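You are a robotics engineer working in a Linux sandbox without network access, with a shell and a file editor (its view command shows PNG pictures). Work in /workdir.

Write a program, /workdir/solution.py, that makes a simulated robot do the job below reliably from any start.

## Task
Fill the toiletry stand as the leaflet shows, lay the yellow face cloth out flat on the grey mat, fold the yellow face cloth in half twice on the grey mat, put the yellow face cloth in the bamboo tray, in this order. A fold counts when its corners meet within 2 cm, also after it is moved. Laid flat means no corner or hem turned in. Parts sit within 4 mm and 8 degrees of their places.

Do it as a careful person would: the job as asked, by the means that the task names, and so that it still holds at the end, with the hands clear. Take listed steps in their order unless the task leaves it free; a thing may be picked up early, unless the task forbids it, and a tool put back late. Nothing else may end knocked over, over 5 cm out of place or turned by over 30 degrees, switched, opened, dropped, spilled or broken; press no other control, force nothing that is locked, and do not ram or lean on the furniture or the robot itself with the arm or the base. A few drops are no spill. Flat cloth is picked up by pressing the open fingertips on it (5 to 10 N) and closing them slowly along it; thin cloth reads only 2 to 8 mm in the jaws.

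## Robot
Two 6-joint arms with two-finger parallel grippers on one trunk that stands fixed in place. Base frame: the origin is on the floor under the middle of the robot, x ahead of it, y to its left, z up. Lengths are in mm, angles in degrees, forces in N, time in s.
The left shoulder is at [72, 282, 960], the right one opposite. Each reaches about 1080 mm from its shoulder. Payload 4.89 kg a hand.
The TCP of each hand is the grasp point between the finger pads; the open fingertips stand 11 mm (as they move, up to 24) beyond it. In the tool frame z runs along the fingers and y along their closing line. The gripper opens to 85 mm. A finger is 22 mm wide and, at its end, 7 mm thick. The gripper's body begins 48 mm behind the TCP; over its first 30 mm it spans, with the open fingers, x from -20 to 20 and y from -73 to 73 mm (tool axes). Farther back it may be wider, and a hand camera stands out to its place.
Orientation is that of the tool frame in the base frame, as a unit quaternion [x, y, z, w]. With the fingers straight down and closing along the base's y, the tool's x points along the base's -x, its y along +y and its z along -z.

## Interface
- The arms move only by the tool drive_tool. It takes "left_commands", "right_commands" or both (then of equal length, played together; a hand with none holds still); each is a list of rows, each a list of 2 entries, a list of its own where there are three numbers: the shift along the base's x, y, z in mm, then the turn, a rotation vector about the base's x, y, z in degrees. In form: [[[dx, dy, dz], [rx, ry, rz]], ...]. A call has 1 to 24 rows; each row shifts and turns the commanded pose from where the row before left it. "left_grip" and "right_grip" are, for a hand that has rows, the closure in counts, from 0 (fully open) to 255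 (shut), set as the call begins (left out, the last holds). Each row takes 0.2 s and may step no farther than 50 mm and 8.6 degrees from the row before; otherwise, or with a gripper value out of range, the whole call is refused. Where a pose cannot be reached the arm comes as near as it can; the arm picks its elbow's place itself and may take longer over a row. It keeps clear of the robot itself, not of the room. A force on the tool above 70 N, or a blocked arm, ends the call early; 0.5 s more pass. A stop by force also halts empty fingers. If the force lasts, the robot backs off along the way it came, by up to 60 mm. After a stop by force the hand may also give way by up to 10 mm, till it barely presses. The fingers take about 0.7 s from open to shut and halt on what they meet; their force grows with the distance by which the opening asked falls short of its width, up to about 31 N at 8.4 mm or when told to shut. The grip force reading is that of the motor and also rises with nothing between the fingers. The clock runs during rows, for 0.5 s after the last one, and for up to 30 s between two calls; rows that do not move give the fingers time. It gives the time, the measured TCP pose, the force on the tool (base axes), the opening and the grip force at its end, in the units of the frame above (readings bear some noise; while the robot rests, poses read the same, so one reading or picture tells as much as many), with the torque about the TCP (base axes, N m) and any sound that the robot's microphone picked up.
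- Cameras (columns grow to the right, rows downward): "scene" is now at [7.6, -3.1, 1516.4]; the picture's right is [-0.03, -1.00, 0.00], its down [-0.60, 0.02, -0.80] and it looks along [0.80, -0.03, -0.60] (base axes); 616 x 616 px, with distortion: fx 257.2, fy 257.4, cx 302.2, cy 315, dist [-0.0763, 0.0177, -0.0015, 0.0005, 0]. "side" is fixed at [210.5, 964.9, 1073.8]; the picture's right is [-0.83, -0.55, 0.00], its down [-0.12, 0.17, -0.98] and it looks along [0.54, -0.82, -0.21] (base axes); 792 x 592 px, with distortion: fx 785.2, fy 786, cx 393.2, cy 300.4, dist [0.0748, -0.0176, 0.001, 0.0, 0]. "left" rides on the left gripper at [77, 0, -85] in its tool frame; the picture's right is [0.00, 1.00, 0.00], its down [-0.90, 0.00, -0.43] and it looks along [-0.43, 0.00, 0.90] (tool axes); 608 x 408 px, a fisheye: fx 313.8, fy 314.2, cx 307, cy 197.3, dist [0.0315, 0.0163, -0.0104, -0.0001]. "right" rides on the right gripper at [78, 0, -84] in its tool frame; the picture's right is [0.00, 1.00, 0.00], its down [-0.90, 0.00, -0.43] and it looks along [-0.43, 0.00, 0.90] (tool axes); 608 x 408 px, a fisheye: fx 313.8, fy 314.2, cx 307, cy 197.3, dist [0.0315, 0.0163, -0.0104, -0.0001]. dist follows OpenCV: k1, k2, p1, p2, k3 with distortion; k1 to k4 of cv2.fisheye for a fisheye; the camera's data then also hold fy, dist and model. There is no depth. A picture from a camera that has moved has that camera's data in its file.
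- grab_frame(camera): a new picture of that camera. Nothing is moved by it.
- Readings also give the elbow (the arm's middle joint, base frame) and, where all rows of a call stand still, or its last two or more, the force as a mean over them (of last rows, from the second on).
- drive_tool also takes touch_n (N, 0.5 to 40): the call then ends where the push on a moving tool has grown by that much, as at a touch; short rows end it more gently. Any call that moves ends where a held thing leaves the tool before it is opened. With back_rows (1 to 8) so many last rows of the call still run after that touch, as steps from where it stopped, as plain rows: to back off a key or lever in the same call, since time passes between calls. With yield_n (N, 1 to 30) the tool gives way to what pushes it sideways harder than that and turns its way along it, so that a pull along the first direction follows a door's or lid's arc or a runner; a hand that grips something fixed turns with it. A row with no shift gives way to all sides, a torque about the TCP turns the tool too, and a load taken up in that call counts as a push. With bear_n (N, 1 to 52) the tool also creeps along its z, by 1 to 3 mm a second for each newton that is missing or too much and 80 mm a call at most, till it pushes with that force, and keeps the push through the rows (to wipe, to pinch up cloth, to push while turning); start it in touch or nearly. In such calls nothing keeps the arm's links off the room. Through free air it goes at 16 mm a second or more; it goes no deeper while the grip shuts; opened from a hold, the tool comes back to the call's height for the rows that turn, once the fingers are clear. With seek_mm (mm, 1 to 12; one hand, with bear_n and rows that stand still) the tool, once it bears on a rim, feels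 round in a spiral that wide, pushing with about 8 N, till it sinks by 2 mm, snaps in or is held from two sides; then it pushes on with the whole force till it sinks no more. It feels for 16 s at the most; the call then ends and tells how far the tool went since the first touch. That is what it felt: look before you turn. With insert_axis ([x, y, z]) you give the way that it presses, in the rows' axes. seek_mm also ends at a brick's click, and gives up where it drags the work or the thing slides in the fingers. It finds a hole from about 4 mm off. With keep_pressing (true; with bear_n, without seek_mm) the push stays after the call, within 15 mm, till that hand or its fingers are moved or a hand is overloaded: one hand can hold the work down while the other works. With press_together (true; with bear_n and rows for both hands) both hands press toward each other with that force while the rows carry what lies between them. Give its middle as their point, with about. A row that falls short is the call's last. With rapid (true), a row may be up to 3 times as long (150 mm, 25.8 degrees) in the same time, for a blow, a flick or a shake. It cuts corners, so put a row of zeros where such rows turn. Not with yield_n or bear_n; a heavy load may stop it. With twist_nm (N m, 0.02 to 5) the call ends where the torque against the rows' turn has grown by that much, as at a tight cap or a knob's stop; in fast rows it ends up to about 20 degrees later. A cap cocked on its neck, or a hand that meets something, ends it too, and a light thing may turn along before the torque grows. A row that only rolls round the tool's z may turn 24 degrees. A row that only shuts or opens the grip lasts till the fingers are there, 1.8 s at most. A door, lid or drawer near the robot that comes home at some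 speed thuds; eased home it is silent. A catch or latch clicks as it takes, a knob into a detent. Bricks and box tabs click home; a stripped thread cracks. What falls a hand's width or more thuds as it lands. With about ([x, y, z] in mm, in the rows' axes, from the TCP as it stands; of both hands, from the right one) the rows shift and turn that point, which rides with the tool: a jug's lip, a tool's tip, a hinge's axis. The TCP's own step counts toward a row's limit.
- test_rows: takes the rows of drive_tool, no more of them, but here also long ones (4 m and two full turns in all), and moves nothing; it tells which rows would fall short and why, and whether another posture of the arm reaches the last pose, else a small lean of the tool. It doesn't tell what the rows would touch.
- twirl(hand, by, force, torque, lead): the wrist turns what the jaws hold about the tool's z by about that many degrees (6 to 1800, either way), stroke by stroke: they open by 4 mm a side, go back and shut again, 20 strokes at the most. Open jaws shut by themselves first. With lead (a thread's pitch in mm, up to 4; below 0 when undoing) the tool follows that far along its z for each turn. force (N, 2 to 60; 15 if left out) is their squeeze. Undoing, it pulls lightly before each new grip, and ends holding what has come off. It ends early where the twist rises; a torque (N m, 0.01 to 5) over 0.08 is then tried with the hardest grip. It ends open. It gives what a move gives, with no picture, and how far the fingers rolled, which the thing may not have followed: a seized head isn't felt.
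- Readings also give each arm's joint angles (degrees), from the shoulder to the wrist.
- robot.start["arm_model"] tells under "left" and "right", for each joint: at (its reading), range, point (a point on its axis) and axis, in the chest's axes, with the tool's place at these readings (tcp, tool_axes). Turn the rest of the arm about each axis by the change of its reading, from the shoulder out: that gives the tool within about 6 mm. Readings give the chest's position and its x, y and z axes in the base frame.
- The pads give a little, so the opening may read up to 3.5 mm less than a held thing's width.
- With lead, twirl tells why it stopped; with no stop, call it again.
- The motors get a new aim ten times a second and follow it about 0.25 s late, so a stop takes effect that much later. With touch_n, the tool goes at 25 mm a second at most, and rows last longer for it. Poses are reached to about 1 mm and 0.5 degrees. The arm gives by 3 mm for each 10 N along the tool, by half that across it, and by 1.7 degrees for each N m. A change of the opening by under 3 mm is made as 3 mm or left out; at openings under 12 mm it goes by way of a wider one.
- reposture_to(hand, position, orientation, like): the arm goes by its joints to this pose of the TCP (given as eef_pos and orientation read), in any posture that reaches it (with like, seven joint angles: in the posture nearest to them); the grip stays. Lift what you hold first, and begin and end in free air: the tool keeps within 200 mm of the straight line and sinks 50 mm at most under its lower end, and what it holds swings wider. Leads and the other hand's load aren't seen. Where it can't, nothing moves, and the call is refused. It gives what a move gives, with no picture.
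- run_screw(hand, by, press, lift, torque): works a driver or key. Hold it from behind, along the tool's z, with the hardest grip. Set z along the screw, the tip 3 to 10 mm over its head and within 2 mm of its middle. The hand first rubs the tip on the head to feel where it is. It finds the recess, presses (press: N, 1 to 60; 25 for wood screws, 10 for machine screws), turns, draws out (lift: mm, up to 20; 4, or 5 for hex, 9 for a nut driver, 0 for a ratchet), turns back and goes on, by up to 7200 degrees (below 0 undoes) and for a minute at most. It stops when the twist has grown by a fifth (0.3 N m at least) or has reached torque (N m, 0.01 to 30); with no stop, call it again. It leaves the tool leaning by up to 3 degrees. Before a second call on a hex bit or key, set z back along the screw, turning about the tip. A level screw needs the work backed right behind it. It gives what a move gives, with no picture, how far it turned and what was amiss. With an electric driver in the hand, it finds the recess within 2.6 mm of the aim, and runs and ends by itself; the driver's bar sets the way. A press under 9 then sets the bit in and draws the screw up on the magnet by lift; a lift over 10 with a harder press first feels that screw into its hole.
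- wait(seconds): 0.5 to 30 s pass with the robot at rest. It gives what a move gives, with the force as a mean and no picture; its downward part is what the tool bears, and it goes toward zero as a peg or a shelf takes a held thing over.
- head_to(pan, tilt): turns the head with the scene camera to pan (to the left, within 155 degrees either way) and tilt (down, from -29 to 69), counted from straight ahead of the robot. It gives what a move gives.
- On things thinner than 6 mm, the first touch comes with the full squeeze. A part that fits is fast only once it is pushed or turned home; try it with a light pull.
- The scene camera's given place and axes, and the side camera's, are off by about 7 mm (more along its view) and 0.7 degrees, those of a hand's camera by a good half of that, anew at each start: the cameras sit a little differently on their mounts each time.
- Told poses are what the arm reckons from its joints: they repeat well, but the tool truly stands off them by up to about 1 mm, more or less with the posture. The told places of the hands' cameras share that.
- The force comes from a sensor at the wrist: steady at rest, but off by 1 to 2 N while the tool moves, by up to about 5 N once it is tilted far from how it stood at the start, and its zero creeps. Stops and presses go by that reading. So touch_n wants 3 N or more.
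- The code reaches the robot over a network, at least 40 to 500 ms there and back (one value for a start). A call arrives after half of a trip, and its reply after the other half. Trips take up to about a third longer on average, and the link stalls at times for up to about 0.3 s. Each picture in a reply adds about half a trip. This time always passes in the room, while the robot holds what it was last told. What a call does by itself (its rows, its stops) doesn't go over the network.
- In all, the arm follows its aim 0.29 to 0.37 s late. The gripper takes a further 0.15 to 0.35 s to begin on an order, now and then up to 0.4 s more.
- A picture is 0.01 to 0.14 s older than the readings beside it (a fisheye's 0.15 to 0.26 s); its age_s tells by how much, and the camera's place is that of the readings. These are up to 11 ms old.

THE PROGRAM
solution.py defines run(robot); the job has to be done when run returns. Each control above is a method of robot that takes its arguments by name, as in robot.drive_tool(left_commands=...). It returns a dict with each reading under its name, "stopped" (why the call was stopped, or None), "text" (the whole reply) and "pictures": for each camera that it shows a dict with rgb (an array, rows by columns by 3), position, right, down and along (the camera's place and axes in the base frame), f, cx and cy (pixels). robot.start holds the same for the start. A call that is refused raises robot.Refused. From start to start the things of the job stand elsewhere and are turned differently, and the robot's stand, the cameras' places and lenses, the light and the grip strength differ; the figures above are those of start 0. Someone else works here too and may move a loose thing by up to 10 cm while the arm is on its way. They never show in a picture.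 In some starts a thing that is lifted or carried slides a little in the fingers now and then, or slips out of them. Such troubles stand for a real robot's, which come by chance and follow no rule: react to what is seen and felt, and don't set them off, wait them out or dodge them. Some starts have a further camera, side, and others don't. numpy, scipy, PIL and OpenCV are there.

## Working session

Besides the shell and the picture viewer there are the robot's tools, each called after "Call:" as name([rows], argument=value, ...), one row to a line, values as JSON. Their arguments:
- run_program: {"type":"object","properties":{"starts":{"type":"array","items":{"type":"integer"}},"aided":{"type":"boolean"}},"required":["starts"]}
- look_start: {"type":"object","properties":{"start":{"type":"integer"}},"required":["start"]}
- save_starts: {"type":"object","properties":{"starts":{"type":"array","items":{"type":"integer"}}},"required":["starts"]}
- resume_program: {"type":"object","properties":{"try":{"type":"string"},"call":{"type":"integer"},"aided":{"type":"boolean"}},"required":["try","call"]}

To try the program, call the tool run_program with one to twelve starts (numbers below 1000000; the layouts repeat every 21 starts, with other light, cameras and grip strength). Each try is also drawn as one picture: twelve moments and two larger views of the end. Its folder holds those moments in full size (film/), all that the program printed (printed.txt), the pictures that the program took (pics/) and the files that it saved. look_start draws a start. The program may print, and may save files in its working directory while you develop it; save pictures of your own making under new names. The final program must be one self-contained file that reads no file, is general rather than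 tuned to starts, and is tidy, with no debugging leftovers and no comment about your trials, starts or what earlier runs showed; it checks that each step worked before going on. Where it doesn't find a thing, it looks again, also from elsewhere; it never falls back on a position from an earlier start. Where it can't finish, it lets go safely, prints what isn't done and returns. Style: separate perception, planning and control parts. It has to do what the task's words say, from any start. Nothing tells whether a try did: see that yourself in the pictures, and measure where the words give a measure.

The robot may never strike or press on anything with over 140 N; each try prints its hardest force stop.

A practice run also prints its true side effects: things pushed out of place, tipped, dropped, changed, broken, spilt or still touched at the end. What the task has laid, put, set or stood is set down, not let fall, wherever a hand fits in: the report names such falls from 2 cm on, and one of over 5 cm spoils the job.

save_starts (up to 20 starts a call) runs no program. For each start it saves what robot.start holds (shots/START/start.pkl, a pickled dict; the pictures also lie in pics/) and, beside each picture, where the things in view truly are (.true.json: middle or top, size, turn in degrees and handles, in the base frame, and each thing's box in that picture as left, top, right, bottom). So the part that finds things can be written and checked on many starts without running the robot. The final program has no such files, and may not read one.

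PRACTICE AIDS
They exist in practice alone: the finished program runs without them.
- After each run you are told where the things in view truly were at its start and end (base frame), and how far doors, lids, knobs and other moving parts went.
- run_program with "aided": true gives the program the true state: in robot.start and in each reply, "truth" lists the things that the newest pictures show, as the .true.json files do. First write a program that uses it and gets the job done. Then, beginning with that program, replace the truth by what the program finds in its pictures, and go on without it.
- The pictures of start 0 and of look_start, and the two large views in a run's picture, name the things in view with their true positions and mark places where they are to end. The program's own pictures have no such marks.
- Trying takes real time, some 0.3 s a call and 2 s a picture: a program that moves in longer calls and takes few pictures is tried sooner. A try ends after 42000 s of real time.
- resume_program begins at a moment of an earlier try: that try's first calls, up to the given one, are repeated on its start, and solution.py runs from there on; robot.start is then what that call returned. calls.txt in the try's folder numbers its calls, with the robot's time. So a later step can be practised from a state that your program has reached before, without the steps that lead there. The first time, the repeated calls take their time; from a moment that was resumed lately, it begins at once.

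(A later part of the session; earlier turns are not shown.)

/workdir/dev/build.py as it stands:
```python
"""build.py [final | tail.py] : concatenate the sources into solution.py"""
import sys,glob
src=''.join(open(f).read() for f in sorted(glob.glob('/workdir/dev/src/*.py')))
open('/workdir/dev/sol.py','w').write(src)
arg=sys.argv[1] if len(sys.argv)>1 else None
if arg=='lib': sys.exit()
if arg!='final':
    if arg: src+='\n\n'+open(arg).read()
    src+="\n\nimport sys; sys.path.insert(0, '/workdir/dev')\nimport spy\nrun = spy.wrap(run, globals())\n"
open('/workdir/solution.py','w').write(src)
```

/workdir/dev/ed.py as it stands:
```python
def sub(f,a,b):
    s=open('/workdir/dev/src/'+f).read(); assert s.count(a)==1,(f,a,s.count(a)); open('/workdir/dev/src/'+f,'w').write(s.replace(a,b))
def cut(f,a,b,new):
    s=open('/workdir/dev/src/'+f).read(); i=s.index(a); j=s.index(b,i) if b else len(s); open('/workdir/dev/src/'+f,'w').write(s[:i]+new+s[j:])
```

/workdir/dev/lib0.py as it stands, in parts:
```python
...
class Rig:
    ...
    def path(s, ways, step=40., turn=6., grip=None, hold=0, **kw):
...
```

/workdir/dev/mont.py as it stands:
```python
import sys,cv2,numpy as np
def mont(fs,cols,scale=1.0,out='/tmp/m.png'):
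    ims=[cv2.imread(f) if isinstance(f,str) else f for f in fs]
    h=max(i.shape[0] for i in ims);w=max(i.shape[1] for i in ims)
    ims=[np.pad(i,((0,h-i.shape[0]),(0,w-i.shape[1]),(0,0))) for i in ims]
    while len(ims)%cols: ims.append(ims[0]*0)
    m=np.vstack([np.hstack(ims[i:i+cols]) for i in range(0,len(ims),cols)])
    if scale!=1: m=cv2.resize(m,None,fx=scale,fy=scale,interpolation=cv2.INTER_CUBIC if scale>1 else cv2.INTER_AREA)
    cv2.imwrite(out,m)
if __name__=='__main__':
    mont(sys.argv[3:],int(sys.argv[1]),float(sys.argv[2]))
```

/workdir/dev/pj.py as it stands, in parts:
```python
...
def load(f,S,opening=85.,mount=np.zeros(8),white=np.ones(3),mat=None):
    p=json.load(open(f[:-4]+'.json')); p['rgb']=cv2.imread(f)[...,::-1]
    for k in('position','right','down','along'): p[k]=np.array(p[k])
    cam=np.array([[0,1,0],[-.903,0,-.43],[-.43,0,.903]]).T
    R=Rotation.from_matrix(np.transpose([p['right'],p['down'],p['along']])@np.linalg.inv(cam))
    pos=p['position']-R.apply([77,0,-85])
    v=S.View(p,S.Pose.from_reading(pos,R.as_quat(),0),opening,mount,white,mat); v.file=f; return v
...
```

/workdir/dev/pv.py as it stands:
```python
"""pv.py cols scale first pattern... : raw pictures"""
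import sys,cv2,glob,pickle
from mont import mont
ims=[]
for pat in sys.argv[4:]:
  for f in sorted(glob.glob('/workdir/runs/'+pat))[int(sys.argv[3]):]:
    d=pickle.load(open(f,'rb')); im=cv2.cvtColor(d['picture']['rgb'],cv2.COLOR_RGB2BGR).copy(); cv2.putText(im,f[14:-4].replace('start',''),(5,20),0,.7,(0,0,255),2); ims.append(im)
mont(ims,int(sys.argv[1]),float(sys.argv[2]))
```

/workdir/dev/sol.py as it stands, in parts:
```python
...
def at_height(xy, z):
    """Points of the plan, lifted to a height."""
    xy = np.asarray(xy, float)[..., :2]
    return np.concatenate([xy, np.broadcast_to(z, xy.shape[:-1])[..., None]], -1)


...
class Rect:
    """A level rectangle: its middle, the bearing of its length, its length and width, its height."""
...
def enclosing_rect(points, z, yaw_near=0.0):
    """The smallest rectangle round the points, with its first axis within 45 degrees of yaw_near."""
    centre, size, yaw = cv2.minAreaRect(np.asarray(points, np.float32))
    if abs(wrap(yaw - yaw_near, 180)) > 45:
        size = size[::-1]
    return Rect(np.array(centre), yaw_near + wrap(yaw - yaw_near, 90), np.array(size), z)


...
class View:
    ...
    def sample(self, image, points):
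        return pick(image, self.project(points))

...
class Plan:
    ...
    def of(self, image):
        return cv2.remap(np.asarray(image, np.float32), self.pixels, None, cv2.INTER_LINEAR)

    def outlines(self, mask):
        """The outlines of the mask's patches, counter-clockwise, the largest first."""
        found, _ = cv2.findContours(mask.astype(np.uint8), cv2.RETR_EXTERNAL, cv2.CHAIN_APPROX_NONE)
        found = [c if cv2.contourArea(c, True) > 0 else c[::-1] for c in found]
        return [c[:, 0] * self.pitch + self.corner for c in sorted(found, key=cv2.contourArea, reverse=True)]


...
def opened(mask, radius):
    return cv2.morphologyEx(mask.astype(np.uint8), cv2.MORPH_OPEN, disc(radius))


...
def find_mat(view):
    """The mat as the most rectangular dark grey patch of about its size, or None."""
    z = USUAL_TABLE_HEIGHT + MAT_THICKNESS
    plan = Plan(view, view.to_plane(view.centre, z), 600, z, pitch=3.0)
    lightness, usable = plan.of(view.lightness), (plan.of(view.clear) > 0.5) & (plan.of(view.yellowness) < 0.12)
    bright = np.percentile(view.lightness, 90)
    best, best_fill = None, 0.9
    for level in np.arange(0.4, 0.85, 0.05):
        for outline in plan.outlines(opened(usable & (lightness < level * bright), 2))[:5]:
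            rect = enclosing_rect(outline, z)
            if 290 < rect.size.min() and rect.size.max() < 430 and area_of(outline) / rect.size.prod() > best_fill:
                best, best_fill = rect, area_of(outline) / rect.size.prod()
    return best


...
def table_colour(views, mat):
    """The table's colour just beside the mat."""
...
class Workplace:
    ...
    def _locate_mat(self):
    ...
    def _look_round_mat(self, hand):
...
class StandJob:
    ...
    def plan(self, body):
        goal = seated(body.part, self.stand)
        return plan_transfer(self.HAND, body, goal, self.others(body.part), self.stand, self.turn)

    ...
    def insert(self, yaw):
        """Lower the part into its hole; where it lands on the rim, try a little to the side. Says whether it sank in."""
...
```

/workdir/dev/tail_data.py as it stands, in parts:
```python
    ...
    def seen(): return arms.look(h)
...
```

Call:
run_program(starts=[114,1004,1005,1008,1013,1001,1000,1015,1016,1010,1007,1012], aided=true)

```text
start 114: the program ran to its end; ended at 367 s after 164 calls; force stops 0; side effects: none; picture: runs/082_start114/film.png
truly, at the start (base frame, mm): toiletry stand middle [790.0, 154.0, 751.0], turned -95.0 degrees; footed soap dish middle [728.0, 443.0, 756.0], turned -119.0 degrees; shampoo bottle middle [641.0, 448.0, 782.0], turned -120.0 degrees; shower gel bottle middle [859.0, 279.0, 782.0], turned -11.0 degrees; lotion bottle middle [641.0, 253.0, 782.0], turned 53.0 degrees; tooth mug middle [933.0, 283.0, 777.0], turned -36.0 degrees; round guest soap middle [739.0, 309.0, 750.0], turned -74.0 degrees; yellow face cloth middle [1011.0, -400.0, 758.0], its own corners [[1074.0, -308.0, 743.0], [1048.0, -457.0, 744.0], [1012.0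, -501.0, 743.0], [903.0, -314.0, 747.0]], 35% lying open; grey mat top [785.0, -100.0, 743.0], turned -90.0 degrees; bamboo tray top [699.0, -460.0, 746.0], turned -91.0 degrees; bamboo tray middle [699.0, -460.0, 753.0], turned -91.0 degrees
truly, at the end (base frame, mm): toiletry stand middle [790.0, 154.0, 751.0], turned -95.0 degrees; footed soap dish middle [676.0, 163.0, 762.0], turned -144.0 degrees; shampoo bottle middle [741.0, 158.0, 788.0], turned -150.0 degrees; shower gel bottle middle [796.0, 154.0, 788.0], turned -20.0 degrees; lotion bottle middle [849.0, 148.0, 788.0], turned 51.0 degrees; tooth mug middle [911.0, 143.0, 783.0], turned -45.0 degrees; round guest soap middle [677.0, 164.0, 782.0], turned -88.0 degrees; yellow face cloth middle [1011.0, -400.0, 758.0], its own corners [[1074.0, -308.0, 743.0], [1048.0, -457.0, 744.0], [1012.0, -501.0, 743.0], [903.0, -314.0, 747.0]], 35% lying open; grey mat top [785.0, -100.0, 743.0], turned -90.0 degrees; bamboo tray top [699.0, -460.0, 746.0], turned -91.0 degrees; bamboo tray middle [699.0, -460.0, 753.0], turned -91.0 degrees

start 1004: the program ran to its end; ended at 340 s after 162 calls; force stops 0; side effects: none; picture: runs/082_start1004/film.png
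truly, at the start (base frame, mm): toiletry stand middle [813.0, 345.0, 751.0], turned -86.0 degrees; footed soap dish middle [761.0, 461.0, 756.0], turned -29.0 degrees; shampoo bottle middle [964.0, 541.0, 782.0], turned 26.0 degrees; shower gel bottle middle [642.0, 513.0, 782.0], turned 42.0 degrees; lotion bottle middle [874.0, 561.0, 782.0], turned -125.0 degrees; tooth mug middle [944.0, 459.0, 777.0], turned 31.0 degrees; round guest soap middle [700.0, 587.0, 750.0], turned 26.0 degrees; yellow face cloth middle [995.0, -182.0, 759.0], its own corners [[1064.0, -95.0, 743.0], [1036.0, -237.0, 743.0], [998.0, -285.0, 743.0], [892.0, -87.0, 748.0]], 35% lying open; grey mat top [785.0, 100.0, 743.0], turned -90.0 degrees; bamboo tray top [729.0, -253.0, 746.0], turned -89.0 degrees; bamboo tray middle [729.0, -253.0, 753.0], turned -89.0 degrees
truly, at the end (base frame, mm): toiletry stand middle [813.0, 345.0, 751.0], turned -86.0 degrees; footed soap dish middle [697.0, 338.0, 762.0], turned -41.0 degrees; shampoo bottle middle [764.0, 342.0, 788.0], turned 12.0 degrees; shower gel bottle middle [818.0, 345.0, 788.0], turned 27.0 degrees; lotion bottle middle [872.0, 350.0, 788.0], turned -139.0 degrees; tooth mug middle [933.0, 352.0, 783.0], turned 8.0 degrees; round guest soap middle [699.0, 337.0, 782.0], turned 6.0 degrees; yellow face cloth middle [995.0, -182.0, 759.0], its own corners [[1064.0, -95.0, 743.0], [1036.0, -237.0, 743.0], [998.0, -285.0, 743.0], [892.0, -87.0, 748.0]], 35% lying open; grey mat top [785.0, 100.0, 743.0], turned -90.0 degrees; bamboo tray top [729.0, -253.0, 746.0], turned -89.0 degrees

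start 1005: the program ran to its end; ended at 317 s after 162 calls; force stops 0; side effects: none; picture: runs/082_start1005/film.png
truly, at the start (base frame, mm): toiletry stand middle [781.0, 240.0, 751.0], turned -92.0 degrees; footed soap dish middle [872.0, 550.0, 756.0], turned 164.0 degrees; shampoo bottle middle [742.0, 471.0, 782.0], turned -96.0 degrees; shower gel bottle middle [821.0, 322.0, 782.0], turned 25.0 degrees; lotion bottle middle [794.0, 411.0, 782.0], turned -176.0 degrees; tooth mug middle [905.0, 384.0, 777.0], turned 86.0 degrees; round guest soap middle [708.0, 347.0, 750.0], turned 131.0 degrees; yellow face cloth middle [977.0, -345.0, 758.0], its own corners [[1054.0, -268.0, 743.0], [1008.0, -407.0, 743.0], [958.0, -448.0, 743.0], [880.0, -239.0, 748.0]], 36% lying open; grey mat top [785.0, 0.0, 743.0], turned -90.0 degrees; bamboo tray top [724.0, -327.0, 746.0], turned -94.0 degrees; bamboo tray middle [724.0, -327.0, 753.0], turned -94.0 degrees
truly, at the end (base frame, mm): toiletry stand middle [781.0, 240.0, 751.0], turned -92.0 degrees; footed soap dish middle [666.0, 245.0, 762.0], turned 139.0 degrees; shampoo bottle middle [732.0, 242.0, 788.0], turned -115.0 degrees; shower gel bottle middle [786.0, 240.0, 788.0], turned 49.0 degrees; lotion bottle middle [840.0, 238.0, 788.0], turned 172.0 degrees; tooth mug middle [902.0, 234.0, 783.0], turned 76.0 degrees; round guest soap middle [666.0, 244.0, 782.0], turned 120.0 degrees; yellow face cloth middle [977.0, -345.0, 758.0], its own corners [[1054.0, -268.0, 743.0], [1008.0, -407.0, 743.0], [958.0, -448.0, 743.0], [880.0, -239.0, 748.0]], 36% lying open; grey mat top [785.0, 0.0, 743.0], turned -90.0 degrees; bamboo tray top [724.0, -327.0, 746.0], turned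 -94.0 degrees; bamboo tray middle [724.0, -327.0, 753.0], turned -94.0 degrees

start 1008: the program ran to its end; ended at 337 s after 172 calls; force stops 0; side effects: none; picture: runs/082_start1008/film.png
truly, at the start (base frame, mm): toiletry stand middle [830.0, 246.0, 751.0], turned -95.0 degrees; footed soap dish middle [700.0, 412.0, 756.0], turned -83.0 degrees; shampoo bottle middle [920.0, 478.0, 782.0], turned 65.0 degrees; shower gel bottle middle [847.0, 354.0, 782.0], turned -103.0 degrees; lotion bottle middle [626.0, 459.0, 782.0], turned -79.0 degrees; tooth mug middle [962.0, 366.0, 777.0], turned 63.0 degrees; round guest soap middle [826.0, 516.0, 750.0], turned 36.0 degrees; yellow face cloth middle [991.0, -355.0, 758.0], its own corners [[1059.0, -271.0, 743.0], [1026.0, -414.0, 743.0], [986.0, -458.0, 743.0], [886.0, -264.0, 748.0]], 35% lying open; grey mat top [785.0, 0.0, 743.0], turned -90.0 degrees; bamboo tray top [736.0, -317.0, 746.0], turned -89.0 degrees; bamboo tray middle [736.0, -317.0, 753.0], turned -89.0 degrees
truly, at the end (base frame, mm): toiletry stand middle [830.0, 246.0, 751.0], turned -95.0 degrees; footed soap dish middle [716.0, 257.0, 762.0], turned -46.0 degrees; shampoo bottle middle [780.0, 251.0, 788.0], turned 49.0 degrees; shower gel bottle middle [835.0, 245.0, 788.0], turned -111.0 degrees; lotion bottle middle [889.0, 241.0, 788.0], turned -95.0 degrees; tooth mug middle [950.0, 234.0, 783.0], turned 55.0 degrees; round guest soap middle [716.0, 256.0, 782.0], turned 14.0 degrees; yellow face cloth middle [991.0, -355.0, 758.0], its own corners [[1059.0, -271.0, 743.0], [1026.0, -414.0, 743.0], [986.0, -458.0, 743.0], [886.0, -264.0, 748.0]], 35% lying open; grey mat top [785.0, 0.0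, 743.0], turned -90.0 degrees; bamboo tray top [736.0, -317.0, 746.0], turned -89.0 degrees

start 1013: the program ran to its end; ended at 346 s after 173 calls; force stops 0; side effects: none; picture: runs/082_start1013/film.png
truly, at the start (base frame, mm): toiletry stand middle [798.0, 211.0, 751.0], turned -89.0 degrees; footed soap dish middle [642.0, 312.0, 756.0], turned -130.0 degrees; shampoo bottle middle [808.0, 333.0, 782.0], turned 121.0 degrees; shower gel bottle middle [888.0, 358.0, 782.0], turned -159.0 degrees; lotion bottle middle [759.0, 449.0, 782.0], turned -153.0 degrees; tooth mug middle [738.0, 301.0, 777.0], turned -23.0 degrees; round guest soap middle [690.0, 407.0, 750.0], turned -71.0 degrees; yellow face cloth middle [1001.0, -354.0, 757.0], its own corners [[1084.0, -278.0, 743.0], [1029.0, -418.0, 743.0], [979.0, -457.0, 743.0], [920.0, -240.0, 747.0]], 36% lying open; grey mat top [785.0, -50.0, 743.0], turned -90.0 degrees; bamboo tray top [724.0, -410.0, 746.0], turned -85.0 degrees; bamboo tray middle [724.0, -410.0, 753.0], turned -85.0 degrees
truly, at the end (base frame, mm): toiletry stand middle [798.0, 211.0, 751.0], turned -89.0 degrees; footed soap dish middle [682.0, 211.0, 762.0], turned -138.0 degrees; shampoo bottle middle [749.0, 210.0, 788.0], turned 111.0 degrees; shower gel bottle middle [803.0, 211.0, 788.0], turned -170.0 degrees; lotion bottle middle [857.0, 212.0, 788.0], turned -170.0 degrees; tooth mug middle [919.0, 213.0, 783.0], turned -91.0 degrees; round guest soap middle [684.0, 210.0, 782.0], turned -90.0 degrees; yellow face cloth middle [1001.0, -354.0, 757.0], its own corners [[1084.0, -278.0, 743.0], [1029.0, -418.0, 743.0], [979.0, -457.0, 743.0], [920.0, -240.0, 747.0]], 36% lying open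; grey mat top [785.0, -50.0, 743.0], turned -90.0 degrees; bamboo tray top [724.0, -410.0, 746.0], turned -85.0 degrees; bamboo tray middle [724.0, -410.0, 753.0], turned -85.0 degrees

start 1001: the program ran to its end; ended at 326 s after 163 calls; force stops 0; side effects: none; picture: runs/082_start1001/film.png
truly, at the start (base frame, mm): toiletry stand middle [777.0, 167.0, 751.0], turned -86.0 degrees; footed soap dish middle [842.0, 298.0, 756.0], turned 88.0 degrees; shampoo bottle middle [748.0, 343.0, 782.0], turned -15.0 degrees; shower gel bottle middle [809.0, 414.0, 782.0], turned -46.0 degrees; lotion bottle middle [739.0, 440.0, 782.0], turned 87.0 degrees; tooth mug middle [679.0, 335.0, 777.0], turned 31.0 degrees; round guest soap middle [912.0, 289.0, 750.0], turned 84.0 degrees; yellow face cloth middle [1024.0, -378.0, 760.0], its own corners [[1072.0, -285.0, 743.0], [1077.0, -424.0, 743.0], [1046.0, -481.0, 743.0], [904.0, -308.0, 748.0]], 35% lying open; grey mat top [785.0, -100.0, 743.0], turned -90.0 degrees; bamboo tray top [712.0, -460.0, 746.0], turned -83.0 degrees; bamboo tray middle [712.0, -460.0, 753.0], turned -83.0 degrees
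truly, at the end (base frame, mm): toiletry stand middle [777.0, 167.0, 751.0], turned -86.0 degrees; footed soap dish middle [662.0, 161.0, 762.0], turned 73.0 degrees; shampoo bottle middle [728.0, 164.0, 788.0], turned -30.0 degrees; shower gel bottle middle [782.0, 167.0, 788.0], turned -65.0 degrees; lotion bottle middle [836.0, 171.0, 788.0], turned 67.0 degrees; tooth mug middle [898.0, 176.0, 783.0], turned 22.0 degrees; round guest soap middle [662.0, 160.0, 782.0], turned 69.0 degrees; yellow face cloth middle [1024.0, -378.0, 760.0], its own corners [[1072.0, -285.0, 743.0], [1077.0, -424.0, 743.0], [1046.0, -481.0, 743.0], [904.0, -308.0, 748.0]], 35% lying open; grey mat top [785.0, -100.0, 743.0], turned -90.0 degrees; bamboo tray top [712.0, -460.0, 746.0], turned -83.0 degrees; bamboo tray middle [712.0, -460.0, 753.0], turned -83.0 degrees

start 1000: the program ran to its end; ended at 320 s after 163 calls; force stops 0; side effects: none; picture: runs/082_start1000/film.png
truly, at the start (base frame, mm): toiletry stand middle [792.0, 290.0, 751.0], turned -90.0 degrees; footed soap dish middle [688.0, 591.0, 756.0], turned 78.0 degrees; shampoo bottle middle [865.0, 470.0, 782.0], turned 87.0 degrees; shower gel bottle middle [760.0, 409.0, 782.0], turned 111.0 degrees; lotion bottle middle [802.0, 493.0, 782.0], turned -149.0 degrees; tooth mug middle [835.0, 572.0, 777.0], turned -87.0 degrees; round guest soap middle [947.0, 445.0, 750.0], turned 18.0 degrees; yellow face cloth middle [988.0, -304.0, 759.0], its own corners [[1043.0, -212.0, 743.0], [1039.0, -354.0, 743.0], [1006.0, -409.0, 743.0], [867.0, -231.0, 748.0]], 36% lying open; grey mat top [785.0, 50.0, 743.0], turned -90.0 degrees; bamboo tray top [715.0, -256.0, 746.0], turned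 -88.0 degrees; bamboo tray middle [715.0, -256.0, 753.0], turned -88.0 degrees
truly, at the end (base frame, mm): toiletry stand middle [792.0, 290.0, 751.0], turned -90.0 degrees; footed soap dish middle [678.0, 290.0, 762.0], turned 51.0 degrees; shampoo bottle middle [743.0, 289.0, 788.0], turned 72.0 degrees; shower gel bottle middle [796.0, 289.0, 788.0], turned 102.0 degrees; lotion bottle middle [851.0, 290.0, 788.0], turned -163.0 degrees; tooth mug middle [913.0, 291.0, 783.0], turned -106.0 degrees; round guest soap middle [678.0, 289.0, 782.0], turned 3.0 degrees; yellow face cloth middle [988.0, -304.0, 759.0], its own corners [[1043.0, -212.0, 743.0], [1039.0, -354.0, 743.0], [1006.0, -409.0, 743.0], [867.0, -231.0, 748.0]], 36% lying open; grey mat top [785.0, 50.0, 743.0], turned -90.0 degrees; bamboo tray top [715.0, -256.0, 746.0], turned -88.0 degrees

start 1015: the program ran to its end; ended at 18 s after 11 calls; force stops 0; side effects: none; picture: runs/082_start1015/film.png
truly, at the start (base frame, mm): toiletry stand middle [804.0, 232.0, 751.0], turned -90.0 degrees; footed soap dish middle [676.0, 327.0, 756.0], turned -68.0 degrees; shampoo bottle middle [663.0, 450.0, 782.0], turned -62.0 degrees; shower gel bottle middle [953.0, 510.0, 782.0], turned 20.0 degrees; lotion bottle middle [804.0, 388.0, 782.0], turned 113.0 degrees; tooth mug middle [955.0, 427.0, 777.0], turned -175.0 degrees; round guest soap middle [981.0, 315.0, 750.0], turned 171.0 degrees; yellow face cloth middle [974.0, -349.0, 759.0], its own corners [[1036.0, -261.0, 743.0], [1017.0, -404.0, 743.0], [976.0, -454.0, 743.0], [857.0, -269.0, 748.0]], 35% lying open; grey mat top [785.0, 0.0, 743.0], turned -90.0 degrees; bamboo tray top [713.0, -356.0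, 746.0], turned -87.0 degrees; bamboo tray middle [713.0, -356.0, 753.0], turned -87.0 degrees
truly, at the end (base frame, mm): toiletry stand middle [804.0, 232.0, 751.0], turned -90.0 degrees; footed soap dish middle [676.0, 327.0, 756.0], turned -68.0 degrees; shampoo bottle middle [663.0, 450.0, 782.0], turned -62.0 degrees; shower gel bottle middle [953.0, 510.0, 782.0], turned 20.0 degrees; lotion bottle middle [804.0, 388.0, 782.0], turned 113.0 degrees; tooth mug middle [955.0, 427.0, 777.0], turned -175.0 degrees; round guest soap middle [981.0, 315.0, 750.0], turned 171.0 degrees; yellow face cloth middle [974.0, -349.0, 759.0], its own corners [[1036.0, -261.0, 743.0], [1017.0, -404.0, 743.0], [976.0, -454.0, 743.0], [857.0, -269.0, 748.0]], 35% lying open; grey mat top [785.0, 0.0, 743.0], turned -90.0 degrees; bamboo tray top [713.0, -356.0, 746.0], turned -87.0 degrees; bamboo tray middle [713.0, -356.0, 753.0], turned -87.0 degrees
CRASH

start 1016: the program ran to its end; ended at 296 s after 162 calls; force stops 0; side effects: none; picture: runs/082_start1016/film.png
truly, at the start (base frame, mm): toiletry stand middle [794.0, 245.0, 751.0], turned -86.0 degrees; footed soap dish middle [729.0, 392.0, 756.0], turned -69.0 degrees; shampoo bottle middle [836.0, 382.0, 782.0], turned -71.0 degrees; shower gel bottle middle [783.0, 554.0, 782.0], turned 116.0 degrees; lotion bottle middle [964.0, 499.0, 782.0], turned -131.0 degrees; tooth mug middle [931.0, 383.0, 777.0], turned 141.0 degrees; round guest soap middle [721.0, 489.0, 750.0], turned 74.0 degrees; yellow face cloth middle [1015.0, -328.0, 759.0], its own corners [[1077.0, -239.0, 743.0], [1065.0, -377.0, 743.0], [1033.0, -432.0, 743.0], [897.0, -248.0, 748.0]], 36% lying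 open; grey mat top [785.0, 0.0, 743.0], turned -90.0 degrees; bamboo tray top [715.0, -334.0, 746.0], turned -88.0 degrees; bamboo tray middle [715.0, -334.0, 753.0], turned -88.0 degrees
truly, at the end (base frame, mm): toiletry stand middle [794.0, 245.0, 751.0], turned -86.0 degrees; footed soap dish middle [679.0, 239.0, 762.0], turned -84.0 degrees; shampoo bottle middle [745.0, 242.0, 788.0], turned -83.0 degrees; shower gel bottle middle [798.0, 246.0, 788.0], turned 92.0 degrees; lotion bottle middle [853.0, 249.0, 788.0], turned -147.0 degrees; tooth mug middle [915.0, 253.0, 783.0], turned 133.0 degrees; round guest soap middle [680.0, 238.0, 782.0], turned 53.0 degrees; yellow face cloth middle [1015.0, -328.0, 759.0], its own corners [[1077.0, -239.0, 743.0], [1065.0, -377.0, 743.0], [1033.0, -432.0, 743.0], [897.0, -248.0, 748.0]], 36% lying open; grey mat top [785.0, 0.0, 743.0], turned -90.0 degrees; bamboo tray top [715.0, -334.0, 746.0], turned -88.0 degrees; bamboo tray middle [715.0, -334.0, 753.0], turned -88.0 degrees

start 1010: the program ran to its end; ended at 332 s after 163 calls; force stops 0; side effects: none; picture: runs/082_start1010/film.png
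truly, at the start (base frame, mm): toiletry stand middle [785.0, 250.0, 751.0], turned -90.0 degrees; footed soap dish middle [639.0, 353.0, 756.0], turned -101.0 degrees; shampoo bottle middle [831.0, 325.0, 782.0], turned -151.0 degrees; shower gel bottle middle [943.0, 424.0, 782.0], turned 72.0 degrees; lotion bottle middle [854.0, 404.0, 782.0], turned -142.0 degrees; tooth mug middle [939.0, 341.0, 777.0], turned 2.0 degrees; round guest soap middle [683.0, 554.0, 750.0], turned 155.0 degrees; yellow face cloth middle [991.0, -328.0, 760.0], its own corners [[1052.0, -236.0, 743.0], [1046.0, -376.0, 743.0], [1014.0, -432.0, 743.0], [871.0, -253.0, 748.0]], 36% lying open; grey mat top [785.0, 0.0, 743.0], turned -90.0 degrees; bamboo tray top [709.0, -328.0, 746.0], turned -90.0 degrees; bamboo tray middle [709.0, -328.0, 753.0], turned -90.0 degrees
truly, at the end (base frame, mm): toiletry stand middle [785.0, 250.0, 751.0], turned -90.0 degrees; footed soap dish middle [670.0, 250.0, 762.0], turned -110.0 degrees; shampoo bottle middle [735.0, 250.0, 788.0], turned -98.0 degrees; shower gel bottle middle [790.0, 251.0, 788.0], turned 59.0 degrees; lotion bottle middle [845.0, 251.0, 788.0], turned 177.0 degrees; tooth mug middle [907.0, 251.0, 783.0], turned 41.0 degrees; round guest soap middle [670.0, 250.0, 782.0], turned 126.0 degrees; yellow face cloth middle [991.0, -328.0, 760.0], its own corners [[1052.0, -236.0, 743.0], [1046.0, -376.0, 743.0], [1014.0, -432.0, 743.0], [871.0, -253.0, 748.0]], 36% lying open; grey mat top [785.0, 0.0, 743.0], turned -90.0 degrees; bamboo tray top [709.0, -328.0, 746.0], turned -90.0 degrees; bamboo tray middle [709.0, -328.0, 753.0], turned -90.0 degrees

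start 1007: the program ran to its end; ended at 395 s after 196 calls; force stops 0; side effects: none; picture: runs/082_start1007/film.png
truly, at the start (base frame, mm): toiletry stand middle [804.0, 148.0, 751.0], turned -90.0 degrees; footed soap dish middle [974.0, 314.0, 756.0], turned -1.0 degrees; shampoo bottle middle [791.0, 328.0, 782.0], turned 156.0 degrees; shower gel bottle middle [907.0, 258.0, 782.0], turned -115.0 degrees; lotion bottle middle [847.0, 447.0, 782.0], turned -177.0 degrees; tooth mug middle [657.0, 257.0, 777.0], turned -37.0 degrees; round guest soap middle [671.0, 398.0, 750.0], turned 36.0 degrees; yellow face cloth middle [1030.0, -380.0, 758.0], its own corners [[1092.0, -291.0, 743.0], [1073.0, -434.0, 743.0], [1035.0, -485.0, 743.0], [912.0, -299.0, 748.0]], 34% lying open; grey mat top [785.0, -100.0, 743.0], turned -90.0 degrees; bamboo tray top [716.0, -412.0, 746.0], turned -97.0 degrees; bamboo tray middle [716.0, -412.0, 753.0], turned -97.0 degrees
truly, at the end (base frame, mm): toiletry stand middle [804.0, 149.0, 751.0], turned -90.0 degrees; footed soap dish middle [689.0, 149.0, 762.0], turned -17.0 degrees; shampoo bottle middle [755.0, 149.0, 788.0], turned 143.0 degrees; shower gel bottle middle [809.0, 149.0, 788.0], turned 175.0 degrees; lotion bottle middle [864.0, 149.0, 788.0], turned 162.0 degrees; tooth mug middle [925.0, 149.0, 783.0], turned -40.0 degrees; round guest soap middle [688.0, 150.0, 782.0], turned 15.0 degrees; yellow face cloth middle [1030.0, -380.0, 758.0], its own corners [[1092.0, -291.0, 743.0], [1073.0, -434.0, 743.0], [1035.0, -485.0, 743.0], [912.0, -299.0, 748.0]], 34% lying open; grey mat top [785.0, -100.0, 743.0], turned -90.0 degrees; bamboo tray top [716.0, -412.0, 746.0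], turned -97.0 degrees; bamboo tray middle [716.0, -412.0, 753.0], turned -97.0 degrees

start 1012: the program ran to its end; ended at 303 s after 162 calls; force stops 0; side effects: none; picture: runs/082_start1012/film.png
truly, at the start (base frame, mm): toiletry stand middle [808.0, 251.0, 751.0], turned -95.0 degrees; footed soap dish middle [869.0, 351.0, 756.0], turned 171.0 degrees; shampoo bottle middle [688.0, 528.0, 782.0], turned 43.0 degrees; shower gel bottle middle [725.0, 375.0, 782.0], turned -121.0 degrees; lotion bottle middle [899.0, 435.0, 782.0], turned -98.0 degrees; tooth mug middle [822.0, 510.0, 777.0], turned -132.0 degrees; round guest soap middle [655.0, 433.0, 750.0], turned -22.0 degrees; yellow face cloth middle [1021.0, -300.0, 757.0], its own corners [[1083.0, -207.0, 743.0], [1063.0, -355.0, 743.0], [1021.0, -406.0, 743.0], [907.0, -212.0, 748.0]], 37% lying open; grey mat top [785.0, 0.0, 743.0], turned -90.0 degrees; bamboo tray top [720.0, -321.0, 746.0], turned -81.0 degrees; bamboo tray middle [720.0, -321.0, 753.0], turned -81.0 degrees
truly, at the end (base frame, mm): toiletry stand middle [808.0, 251.0, 751.0], turned -95.0 degrees; footed soap dish middle [694.0, 262.0, 762.0], turned 162.0 degrees; shampoo bottle middle [761.0, 255.0, 788.0], turned 21.0 degrees; shower gel bottle middle [813.0, 250.0, 788.0], turned -129.0 degrees; lotion bottle middle [868.0, 245.0, 788.0], turned -112.0 degrees; tooth mug middle [930.0, 239.0, 783.0], turned -151.0 degrees; round guest soap middle [694.0, 261.0, 782.0], turned -37.0 degrees; yellow face cloth middle [1021.0, -300.0, 757.0], its own corners [[1083.0, -207.0, 743.0], [1063.0, -355.0, 743.0], [1021.0, -406.0, 743.0], [907.0, -212.0, 748.0]], 37% lying open; grey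 mat top [785.0, 0.0, 743.0], turned -90.0 degrees; bamboo tray top [720.0, -321.0, 746.0], turned -81.0 degrees; bamboo tray middle [720.0, -321.0, 753.0], turned -81.0 degrees
```

```bash
cd /workdir/dev; tail -3 ../runs/082_start1015/log.txt | cut -c1-200; python3 pv.py 3 0.7 0 '082_start1015/v*.pkl'
```

```text
    raise Trouble("the grey mat is not to be seen")
<run_path>.Trouble: the grey mat is not to be seen
END
```

View /tmp/m.png

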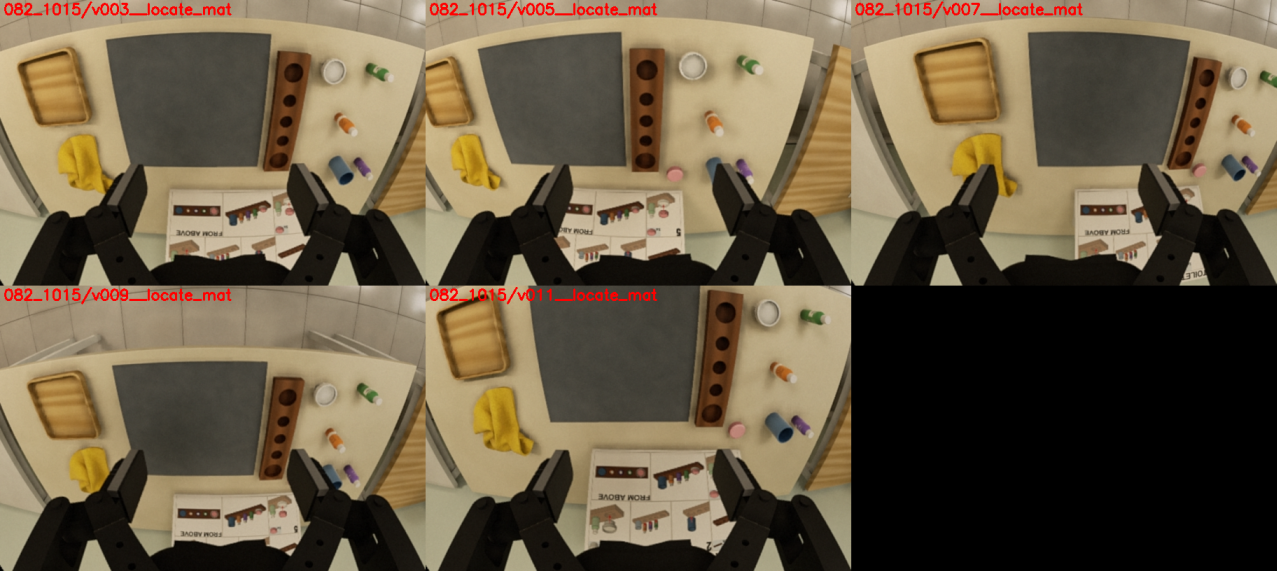

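```bash
cd /workdir/dev; grep -n -i yellowness src/* | cut -c1-60 | tr '\n' ';'; echo; sed -n '/^def find_cloth/,$p' src/24_cloth.py; cat > yl.py <<'EOF'
import sol as S,spy,glob,numpy as np,pickle
np.set_printoptions(precision=2,suppress=True,linewidth=160)
R=[];seen=set()
def Y(c): return (np.minimum(c[:,0],c[:,1])-c[:,2])/(np.maximum(c[:,0],c[:,1])+10)
for d in sorted(glob.glob('/workdir/runs/0[4-9]*')):
    s=int(d.split('start')[1].split('_')[0]); fs=sorted(glob.glob(d+'/v0*_look_round_mat.pkl'))
    if s in seen or len(fs)<12: continue
    seen.add(s)
    for k in (0,6):
        V=[spy.load(f,S) for f in fs[k:k+6]]; v=V[0]
        if 'bamboo tray' not in v.known: continue
        m=S.Rect(np.array(v.known['grey mat']['top'][:2]),0.,np.array([348.,358]),743.); w=S.table_colour(V,m)
        g=np.dstack(np.meshgrid(*[np.linspace(-1,1,40)]*2)).reshape(-1,2)
        def col(c,r,z):
            P=S.at_height(np.array(c[:2])+g*r,z); return np.stack([v.sample(v.rgb[...,i],P) for i in range(3)],-1)[v.sample(v.clear,P)>.9]
        C=[col(m.centre,140,743),col(v.known['bamboo tray']['centre'],85,750),col(v.known['yellow face cloth']['centre'],35,765)]
        if min(map(len,C))<50: continue
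        R.append([s,k//6,w[0],w[2]]+[np.percentile(Y(c*b),p) for b in (1,np.array([1.06,1,.82])/w) for c,p in ((C[0],50),(C[1],50),(C[1],90),(C[2],15),(C[2],50))])
R=np.array(R); print(len(R),'cols: wr wb | raw mat tray50 tray90 cloth15 cloth50 | balanced')
for n,f in (('min',np.min),('mean',np.mean),('max',np.max),('sd',np.std)): print(n,f(R[:,2:],0))
print(R[np.argsort(R[:,3])][[0,1,2,3,-3,-2,-1]]); print(R[R[:,1]==0].mean(0),R[R[:,1]==1].mean(0),sep='\n')
v=spy.load('/workdir/runs/082_start1015/v003__locate_mat.pkl',S); print(S.table_colour([v],v.mat),v.sample(v.yellowness,np.array([[785,0,743.],[713,-356,750],[974,-349,765]])))
EOF
python3 yl.py
```

```text
src/15_things.py:19:CLOTH_YELLOWNESS = 0.48;src/20_view.py:110:    def yellowness(self):;src/20_view.py:207:    lightness, usable = plan.of(view.ligh;src/22_parts.py:230:    wood *= view.yellowness < CLOTH_YELL;src/24_cloth.py:120:    outlines = plan.outlines(opened(clea;src/26_judge.py:53:    wrong = view.sample(view.yellowness, ;
def find_cloth(view, z):
    """The cloth, taken to lie at a height, or None."""
    plan = Plan(view, view.to_plane(view.centre, z), 480, z)
    clear = plan.of(view.clear) > 0.99
    outlines = plan.outlines(opened(clear & (plan.of(view.yellowness) > CLOTH_YELLOWNESS), 1))
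    if not outlines or area_of(outlines[0]) < (CLOTH_SIDE / 4) ** 2:
        return None
    ring = gaussian_filter1d(outlines[0], 1.0, axis=0, mode="wrap")
    ring = np.vstack([ring, ring[:1]])
    run = np.concatenate([[0], np.cumsum(norm(np.diff(ring, axis=0), axis=1))])
    outline = np.stack([np.interp(np.arange(run[-1]), run, ring[:, axis]) for axis in (0, 1)], -1)
    inland = cv2.erode(clear.astype(np.float32), disc(4), borderValue=0)
    return Cloth(outline, pick(inland, outline - plan.corner) > 0.5, z)
124 cols: wr wb | raw mat tray50 tray90 cloth15 cloth50 | balanced
min [ 0.96  0.76 -0.19  0.28  0.31  0.01  0.08 -0.04  0.32  0.35  0.06  0.1 ]
mean [ 1.05  0.84 -0.01  0.32  0.35  0.51  0.57  0.02  0.33  0.36  0.52  0.57]
max [1.14 0.93 0.09 0.36 0.39 0.63 0.64 0.08 0.35 0.38 0.6  0.63]
sd [0.03 0.03 0.05 0.02 0.01 0.14 0.09 0.03 0.01 0.01 0.14 0.08]
[[  42.      0.      1.11    0.76    0.09    0.35    0.39    0.55    0.58    0.01    0.34    0.38    0.56    0.59]
 [1000.      1.      1.09    0.77    0.08    0.35    0.38    0.57    0.59    0.      0.34    0.37    0.58    0.6 ]
 [1000.      0.      1.08    0.77    0.04    0.36    0.39    0.58    0.6    -0.02    0.34    0.38    0.58    0.6 ]
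 [  41.      0.      1.09    0.77    0.08    0.35    0.38    0.59    0.6     0.01    0.34    0.37    0.6     0.6 ]
 [  49.      1.      1.02    0.91   -0.12    0.3     0.33    0.57    0.59    0.01    0.34    0.36    0.57    0.58]
 [1005.      1.      0.96    0.92   -0.19    0.31    0.34    0.6     0.62   -0.      0.33    0.35    0.56    0.59]
 [ 114.      1.      1.03    0.93   -0.07    0.28    0.31    0.53    0.58    0.06    0.33    0.35    0.54    0.58]]
[198.1    0.     1.06   0.83  -0.01   0.33   0.35   0.52   0.57   0.     0.33   0.36   0.52   0.57]
[190.26   1.     1.05   0.85  -0.02   0.32   0.35   0.5    0.56   0.03   0.34   0.36   0.51   0.56]
[1.13 1.   0.75] [0.12 0.34 0.58]
```

```bash
cd /workdir/dev; cat > /tmp/e.py <<'EOF'
import sys; sys.path.insert(0,'/workdir/dev')
from ed import *
cut('20_view.py','    lightness, usable = plan.of','            rect = enclosing_rect(outline, z)','''    lightness = plan.of(view.lightness) / np.percentile(view.lightness, 90)
    clear, yellowness = plan.of(view.clear) > 0.5, plan.of(view.yellowness)
    best, best_fill = None, 0.9
    for level, cast in product(np.arange(0.4, 0.85, 0.05), (0.0, 0.1, 0.2, 0.3)):
        for outline in plan.outlines(opened(clear & (yellowness < cast) & (lightness < level), 2))[:5]:
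''')
EOF
python3 /tmp/e.py; python3 build.py lib; python3 - <<'EOF'
import sol as S,sol_old as O,spy,glob,numpy as np
np.set_printoptions(precision=1,suppress=True,linewidth=160)
E=[];seen=set()
for f in sorted(glob.glob('/workdir/runs/0[2-9]*/v00*_locate_mat.pkl')):
    s=f.split('start')[1]
    if s in seen: continue
    seen.add(s); r=[]
    for M in (O,S):
        v=spy.load(f,M); m=M.find_mat(v)
        if 'grey mat' not in v.known: break
        if m is None: print(M.__name__,f[14:]); r.append([np.nan]*5)
        else: r.append([*(m.centre-v.known['grey mat']['top'][:2]),m.yaw,*(m.size-[348,358])])
    else: E.append(r)
print(len(E),np.nanmean(E,0),np.nanstd(E,0),np.nanmax(np.abs(E),0),sep='\n')
EOF
grep -c "look left search" ../runs/082_*/log.txt | tr '\n' ' ' | sed 's/..\/runs\/082_start//g;s/\/log.txt//g'; for s in 1007 1008 1013; do echo; echo $s; grep "look left\| T \|find_seated None\|find_again None\|find_in_hand None" ../runs/082_start$s/log.txt | awk '/look/{printf "%s ",substr($4,1,4)} /None/{printf "<%s None> ",$2}'; done
```

```text
sol_old 082_start1015/v003__locate_mat.pkl
sol_old 082_start1015/v005__locate_mat.pkl
sol_old 082_start1015/v007__locate_mat.pkl
sol_old 082_start1015/v009__locate_mat.pkl
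81
[[-2.3 -0.6 -0.  -3.8 -3.1]
 [-2.5 -0.6  0.  -4.3 -3.5]]
[[4.  3.8 0.2 4.9 5.1]
 [4.1 3.9 0.1 4.8 4.7]]
[[13.4 10.4  0.9 15.  13. ]
 [13.4 10.4  0.8 15.  16. ]]
1000:2 1001:2 1004:2 1005:2 1007:6 1008:4 1010:2 1012:2 1013:4 1015:0 1016:2 114:3 
1007
_loc _loo _loo _loo _loo _loo _loo sear sear insp take move move move move is_s insp take move move move move is_s insp take move sear <find_seated None> <find_seated None> sear insp take move sear <find_seated None> <find_seated None> sear insp take move move move move is_s insp take move move move move is_s insp take move move move move is_s insp take move move move move is_s 
1008
_loc _loo _loo _loo _loo _loo _loo sear sear insp take move move move move is_s insp take move move move move is_s insp take move move move move is_s insp take move move move move is_s insp take <find_again None> sear <find_seated None> <find_seated None> <find_seated None> <find_seated None> sear insp take move move move move is_s insp take move move move move is_s 
1013
_loc _loo _loo _loo _loo _loo _loo sear sear insp take <find_again None> sear sear insp take move move move move is_s insp take move move move move is_s insp take move move move move is_s insp take move move move move is_s insp take move move move move is_s insp take move move move move is_s 
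```

Call:
save_starts(starts=[1020,1021,1022,1023,1024,1025,1026,1027,1028,1029,1030,1031,1032,1033,1034,1035,1036,1037,1038,1039])

```text
shots/1020: start.pkl, pics/000_scene.true.json, pics/000_right.true.json, pics/000_left.true.json, pics/000_side.true.json
shots/1021: start.pkl, pics/000_scene.true.json, pics/000_right.true.json, pics/000_left.true.json, pics/000_side.true.json
shots/1022: start.pkl, pics/000_scene.true.json, pics/000_right.true.json, pics/000_left.true.json, pics/000_side.true.json
shots/1023: start.pkl, pics/000_scene.true.json, pics/000_right.true.json, pics/000_left.true.json, pics/000_side.true.json
shots/1024: start.pkl, pics/000_scene.true.json, pics/000_right.true.json, pics/000_left.true.json, pics/000_side.true.json
shots/1025: start.pkl, pics/000_scene.true.json, pics/000_right.true.json, pics/000_left.true.json, pics/000_side.true.json
shots/1026: start.pkl, pics/000_scene.true.json, pics/000_right.true.json, pics/000_left.true.json, pics/000_side.true.json
shots/1027: start.pkl, pics/000_scene.true.json, pics/000_right.true.json, pics/000_left.true.json, pics/000_side.true.json
shots/1028: start.pkl, pics/000_scene.true.json, pics/000_right.true.json, pics/000_left.true.json, pics/000_side.true.json
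shots/1029: start.pkl, pics/000_scene.true.json, pics/000_right.true.json, pics/000_left.true.json, pics/000_side.true.json
shots/1030: start.pkl, pics/000_scene.true.json, pics/000_right.true.json, pics/000_left.true.json, pics/000_side.true.json
shots/1031: start.pkl, pics/000_scene.true.json, pics/000_right.true.json, pics/000_left.true.json, pics/000_side.true.json
shots/1032: start.pkl, pics/000_scene.true.json, pics/000_right.true.json, pics/000_left.true.json, pics/000_side.true.json
shots/1033: start.pkl, pics/000_scene.true.json, pics/000_right.true.json, pics/000_left.true.json, pics/000_side.true.json
shots/1034: start.pkl, pics/000_scene.true.json, pics/000_right.true.json, pics/000_left.true.json, pics/000_side.true.json
shots/1035: start.pkl, pics/000_scene.true.json, pics/000_right.true.json, pics/000_left.true.json, pics/000_side.true.json
shots/1036: start.pkl, pics/000_scene.true.json, pics/000_right.true.json, pics/000_left.true.json, pics/000_side.true.json
shots/1037: start.pkl, pics/000_scene.true.json, pics/000_right.true.json, pics/000_left.true.json, pics/000_side.true.json
shots/1038: start.pkl, pics/000_scene.true.json, pics/000_right.true.json, pics/000_left.true.json, pics/000_side.true.json
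shots/1039: start.pkl, pics/000_scene.true.json, pics/000_right.true.json, pics/000_left.true.json, pics/000_side.true.json
```

Call:
save_starts(starts=[1040,1041,1042,1043,1044,1045,1046,1047,1048,1049,1050,1051,1052,1053,1054,1055,1056,1057,1058,1059])

```text
shots/1040: start.pkl, pics/000_scene.true.json, pics/000_right.true.json, pics/000_left.true.json, pics/000_side.true.json
shots/1041: start.pkl, pics/000_scene.true.json, pics/000_right.true.json, pics/000_left.true.json, pics/000_side.true.json
shots/1042: start.pkl, pics/000_scene.true.json, pics/000_right.true.json, pics/000_left.true.json, pics/000_side.true.json
shots/1043: start.pkl, pics/000_scene.true.json, pics/000_right.true.json, pics/000_left.true.json, pics/000_side.true.json
shots/1044: start.pkl, pics/000_scene.true.json, pics/000_right.true.json, pics/000_left.true.json, pics/000_side.true.json
shots/1045: start.pkl, pics/000_scene.true.json, pics/000_right.true.json, pics/000_left.true.json, pics/000_side.true.json
shots/1046: start.pkl, pics/000_scene.true.json, pics/000_right.true.json, pics/000_left.true.json, pics/000_side.true.json
shots/1047: start.pkl, pics/000_scene.true.json, pics/000_right.true.json, pics/000_left.true.json, pics/000_side.true.json
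shots/1048: start.pkl, pics/000_scene.true.json, pics/000_right.true.json, pics/000_left.true.json, pics/000_side.true.json
shots/1049: start.pkl, pics/000_scene.true.json, pics/000_right.true.json, pics/000_left.true.json, pics/000_side.true.json
shots/1050: start.pkl, pics/000_scene.true.json, pics/000_right.true.json, pics/000_left.true.json, pics/000_side.true.json
shots/1051: start.pkl, pics/000_scene.true.json, pics/000_right.true.json, pics/000_left.true.json, pics/000_side.true.json
shots/1052: start.pkl, pics/000_scene.true.json, pics/000_right.true.json, pics/000_left.true.json, pics/000_side.true.json
shots/1053: start.pkl, pics/000_scene.true.json, pics/000_right.true.json, pics/000_left.true.json, pics/000_side.true.json
shots/1054: start.pkl, pics/000_scene.true.json, pics/000_right.true.json, pics/000_left.true.json, pics/000_side.true.json
shots/1055: start.pkl, pics/000_scene.true.json, pics/000_right.true.json, pics/000_left.true.json, pics/000_side.true.json
shots/1056: start.pkl, pics/000_scene.true.json, pics/000_right.true.json, pics/000_left.true.json, pics/000_side.true.json
shots/1057: start.pkl, pics/000_scene.true.json, pics/000_right.true.json, pics/000_left.true.json, pics/000_side.true.json
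shots/1058: start.pkl, pics/000_scene.true.json, pics/000_right.true.json, pics/000_left.true.json, pics/000_side.true.json
shots/1059: start.pkl, pics/000_scene.true.json, pics/000_right.true.json, pics/000_left.true.json, pics/000_side.true.json
```

Call:
save_starts(starts=[1060,1061,1062,1063,1064,1065,1066,1067,1068,1069,1070,1071,1072,1073,1074,1075,1076,1077,1078,1079])

```text
shots/1060: start.pkl, pics/000_scene.true.json, pics/000_right.true.json, pics/000_left.true.json, pics/000_side.true.json
shots/1061: start.pkl, pics/000_scene.true.json, pics/000_right.true.json, pics/000_left.true.json, pics/000_side.true.json
shots/1062: start.pkl, pics/000_scene.true.json, pics/000_right.true.json, pics/000_left.true.json, pics/000_side.true.json
shots/1063: start.pkl, pics/000_scene.true.json, pics/000_right.true.json, pics/000_left.true.json, pics/000_side.true.json
shots/1064: start.pkl, pics/000_scene.true.json, pics/000_right.true.json, pics/000_left.true.json, pics/000_side.true.json
shots/1065: start.pkl, pics/000_scene.true.json, pics/000_right.true.json, pics/000_left.true.json, pics/000_side.true.json
shots/1066: start.pkl, pics/000_scene.true.json, pics/000_right.true.json, pics/000_left.true.json, pics/000_side.true.json
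shots/1067: start.pkl, pics/000_scene.true.json, pics/000_right.true.json, pics/000_left.true.json, pics/000_side.true.json
shots/1068: start.pkl, pics/000_scene.true.json, pics/000_right.true.json, pics/000_left.true.json, pics/000_side.true.json
shots/1069: start.pkl, pics/000_scene.true.json, pics/000_right.true.json, pics/000_left.true.json, pics/000_side.true.json
shots/1070: start.pkl, pics/000_scene.true.json, pics/000_right.true.json, pics/000_left.true.json, pics/000_side.true.json
shots/1071: start.pkl, pics/000_scene.true.json, pics/000_right.true.json, pics/000_left.true.json, pics/000_side.true.json
shots/1072: start.pkl, pics/000_scene.true.json, pics/000_right.true.json, pics/000_left.true.json, pics/000_side.true.json
shots/1073: start.pkl, pics/000_scene.true.json, pics/000_right.true.json, pics/000_left.true.json, pics/000_side.true.json
shots/1074: start.pkl, pics/000_scene.true.json, pics/000_right.true.json, pics/000_left.true.json, pics/000_side.true.json
shots/1075: start.pkl, pics/000_scene.true.json, pics/000_right.true.json, pics/000_left.true.json, pics/000_side.true.json
shots/1076: start.pkl, pics/000_scene.true.json, pics/000_right.true.json, pics/000_left.true.json, pics/000_side.true.json
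shots/1077: start.pkl, pics/000_scene.true.json, pics/000_right.true.json, pics/000_left.true.json, pics/000_side.true.json
shots/1078: start.pkl, pics/000_scene.true.json, pics/000_right.true.json, pics/000_left.true.json, pics/000_side.true.json
shots/1079: start.pkl, pics/000_scene.true.json, pics/000_right.true.json, pics/000_left.true.json, pics/000_side.true.json
```

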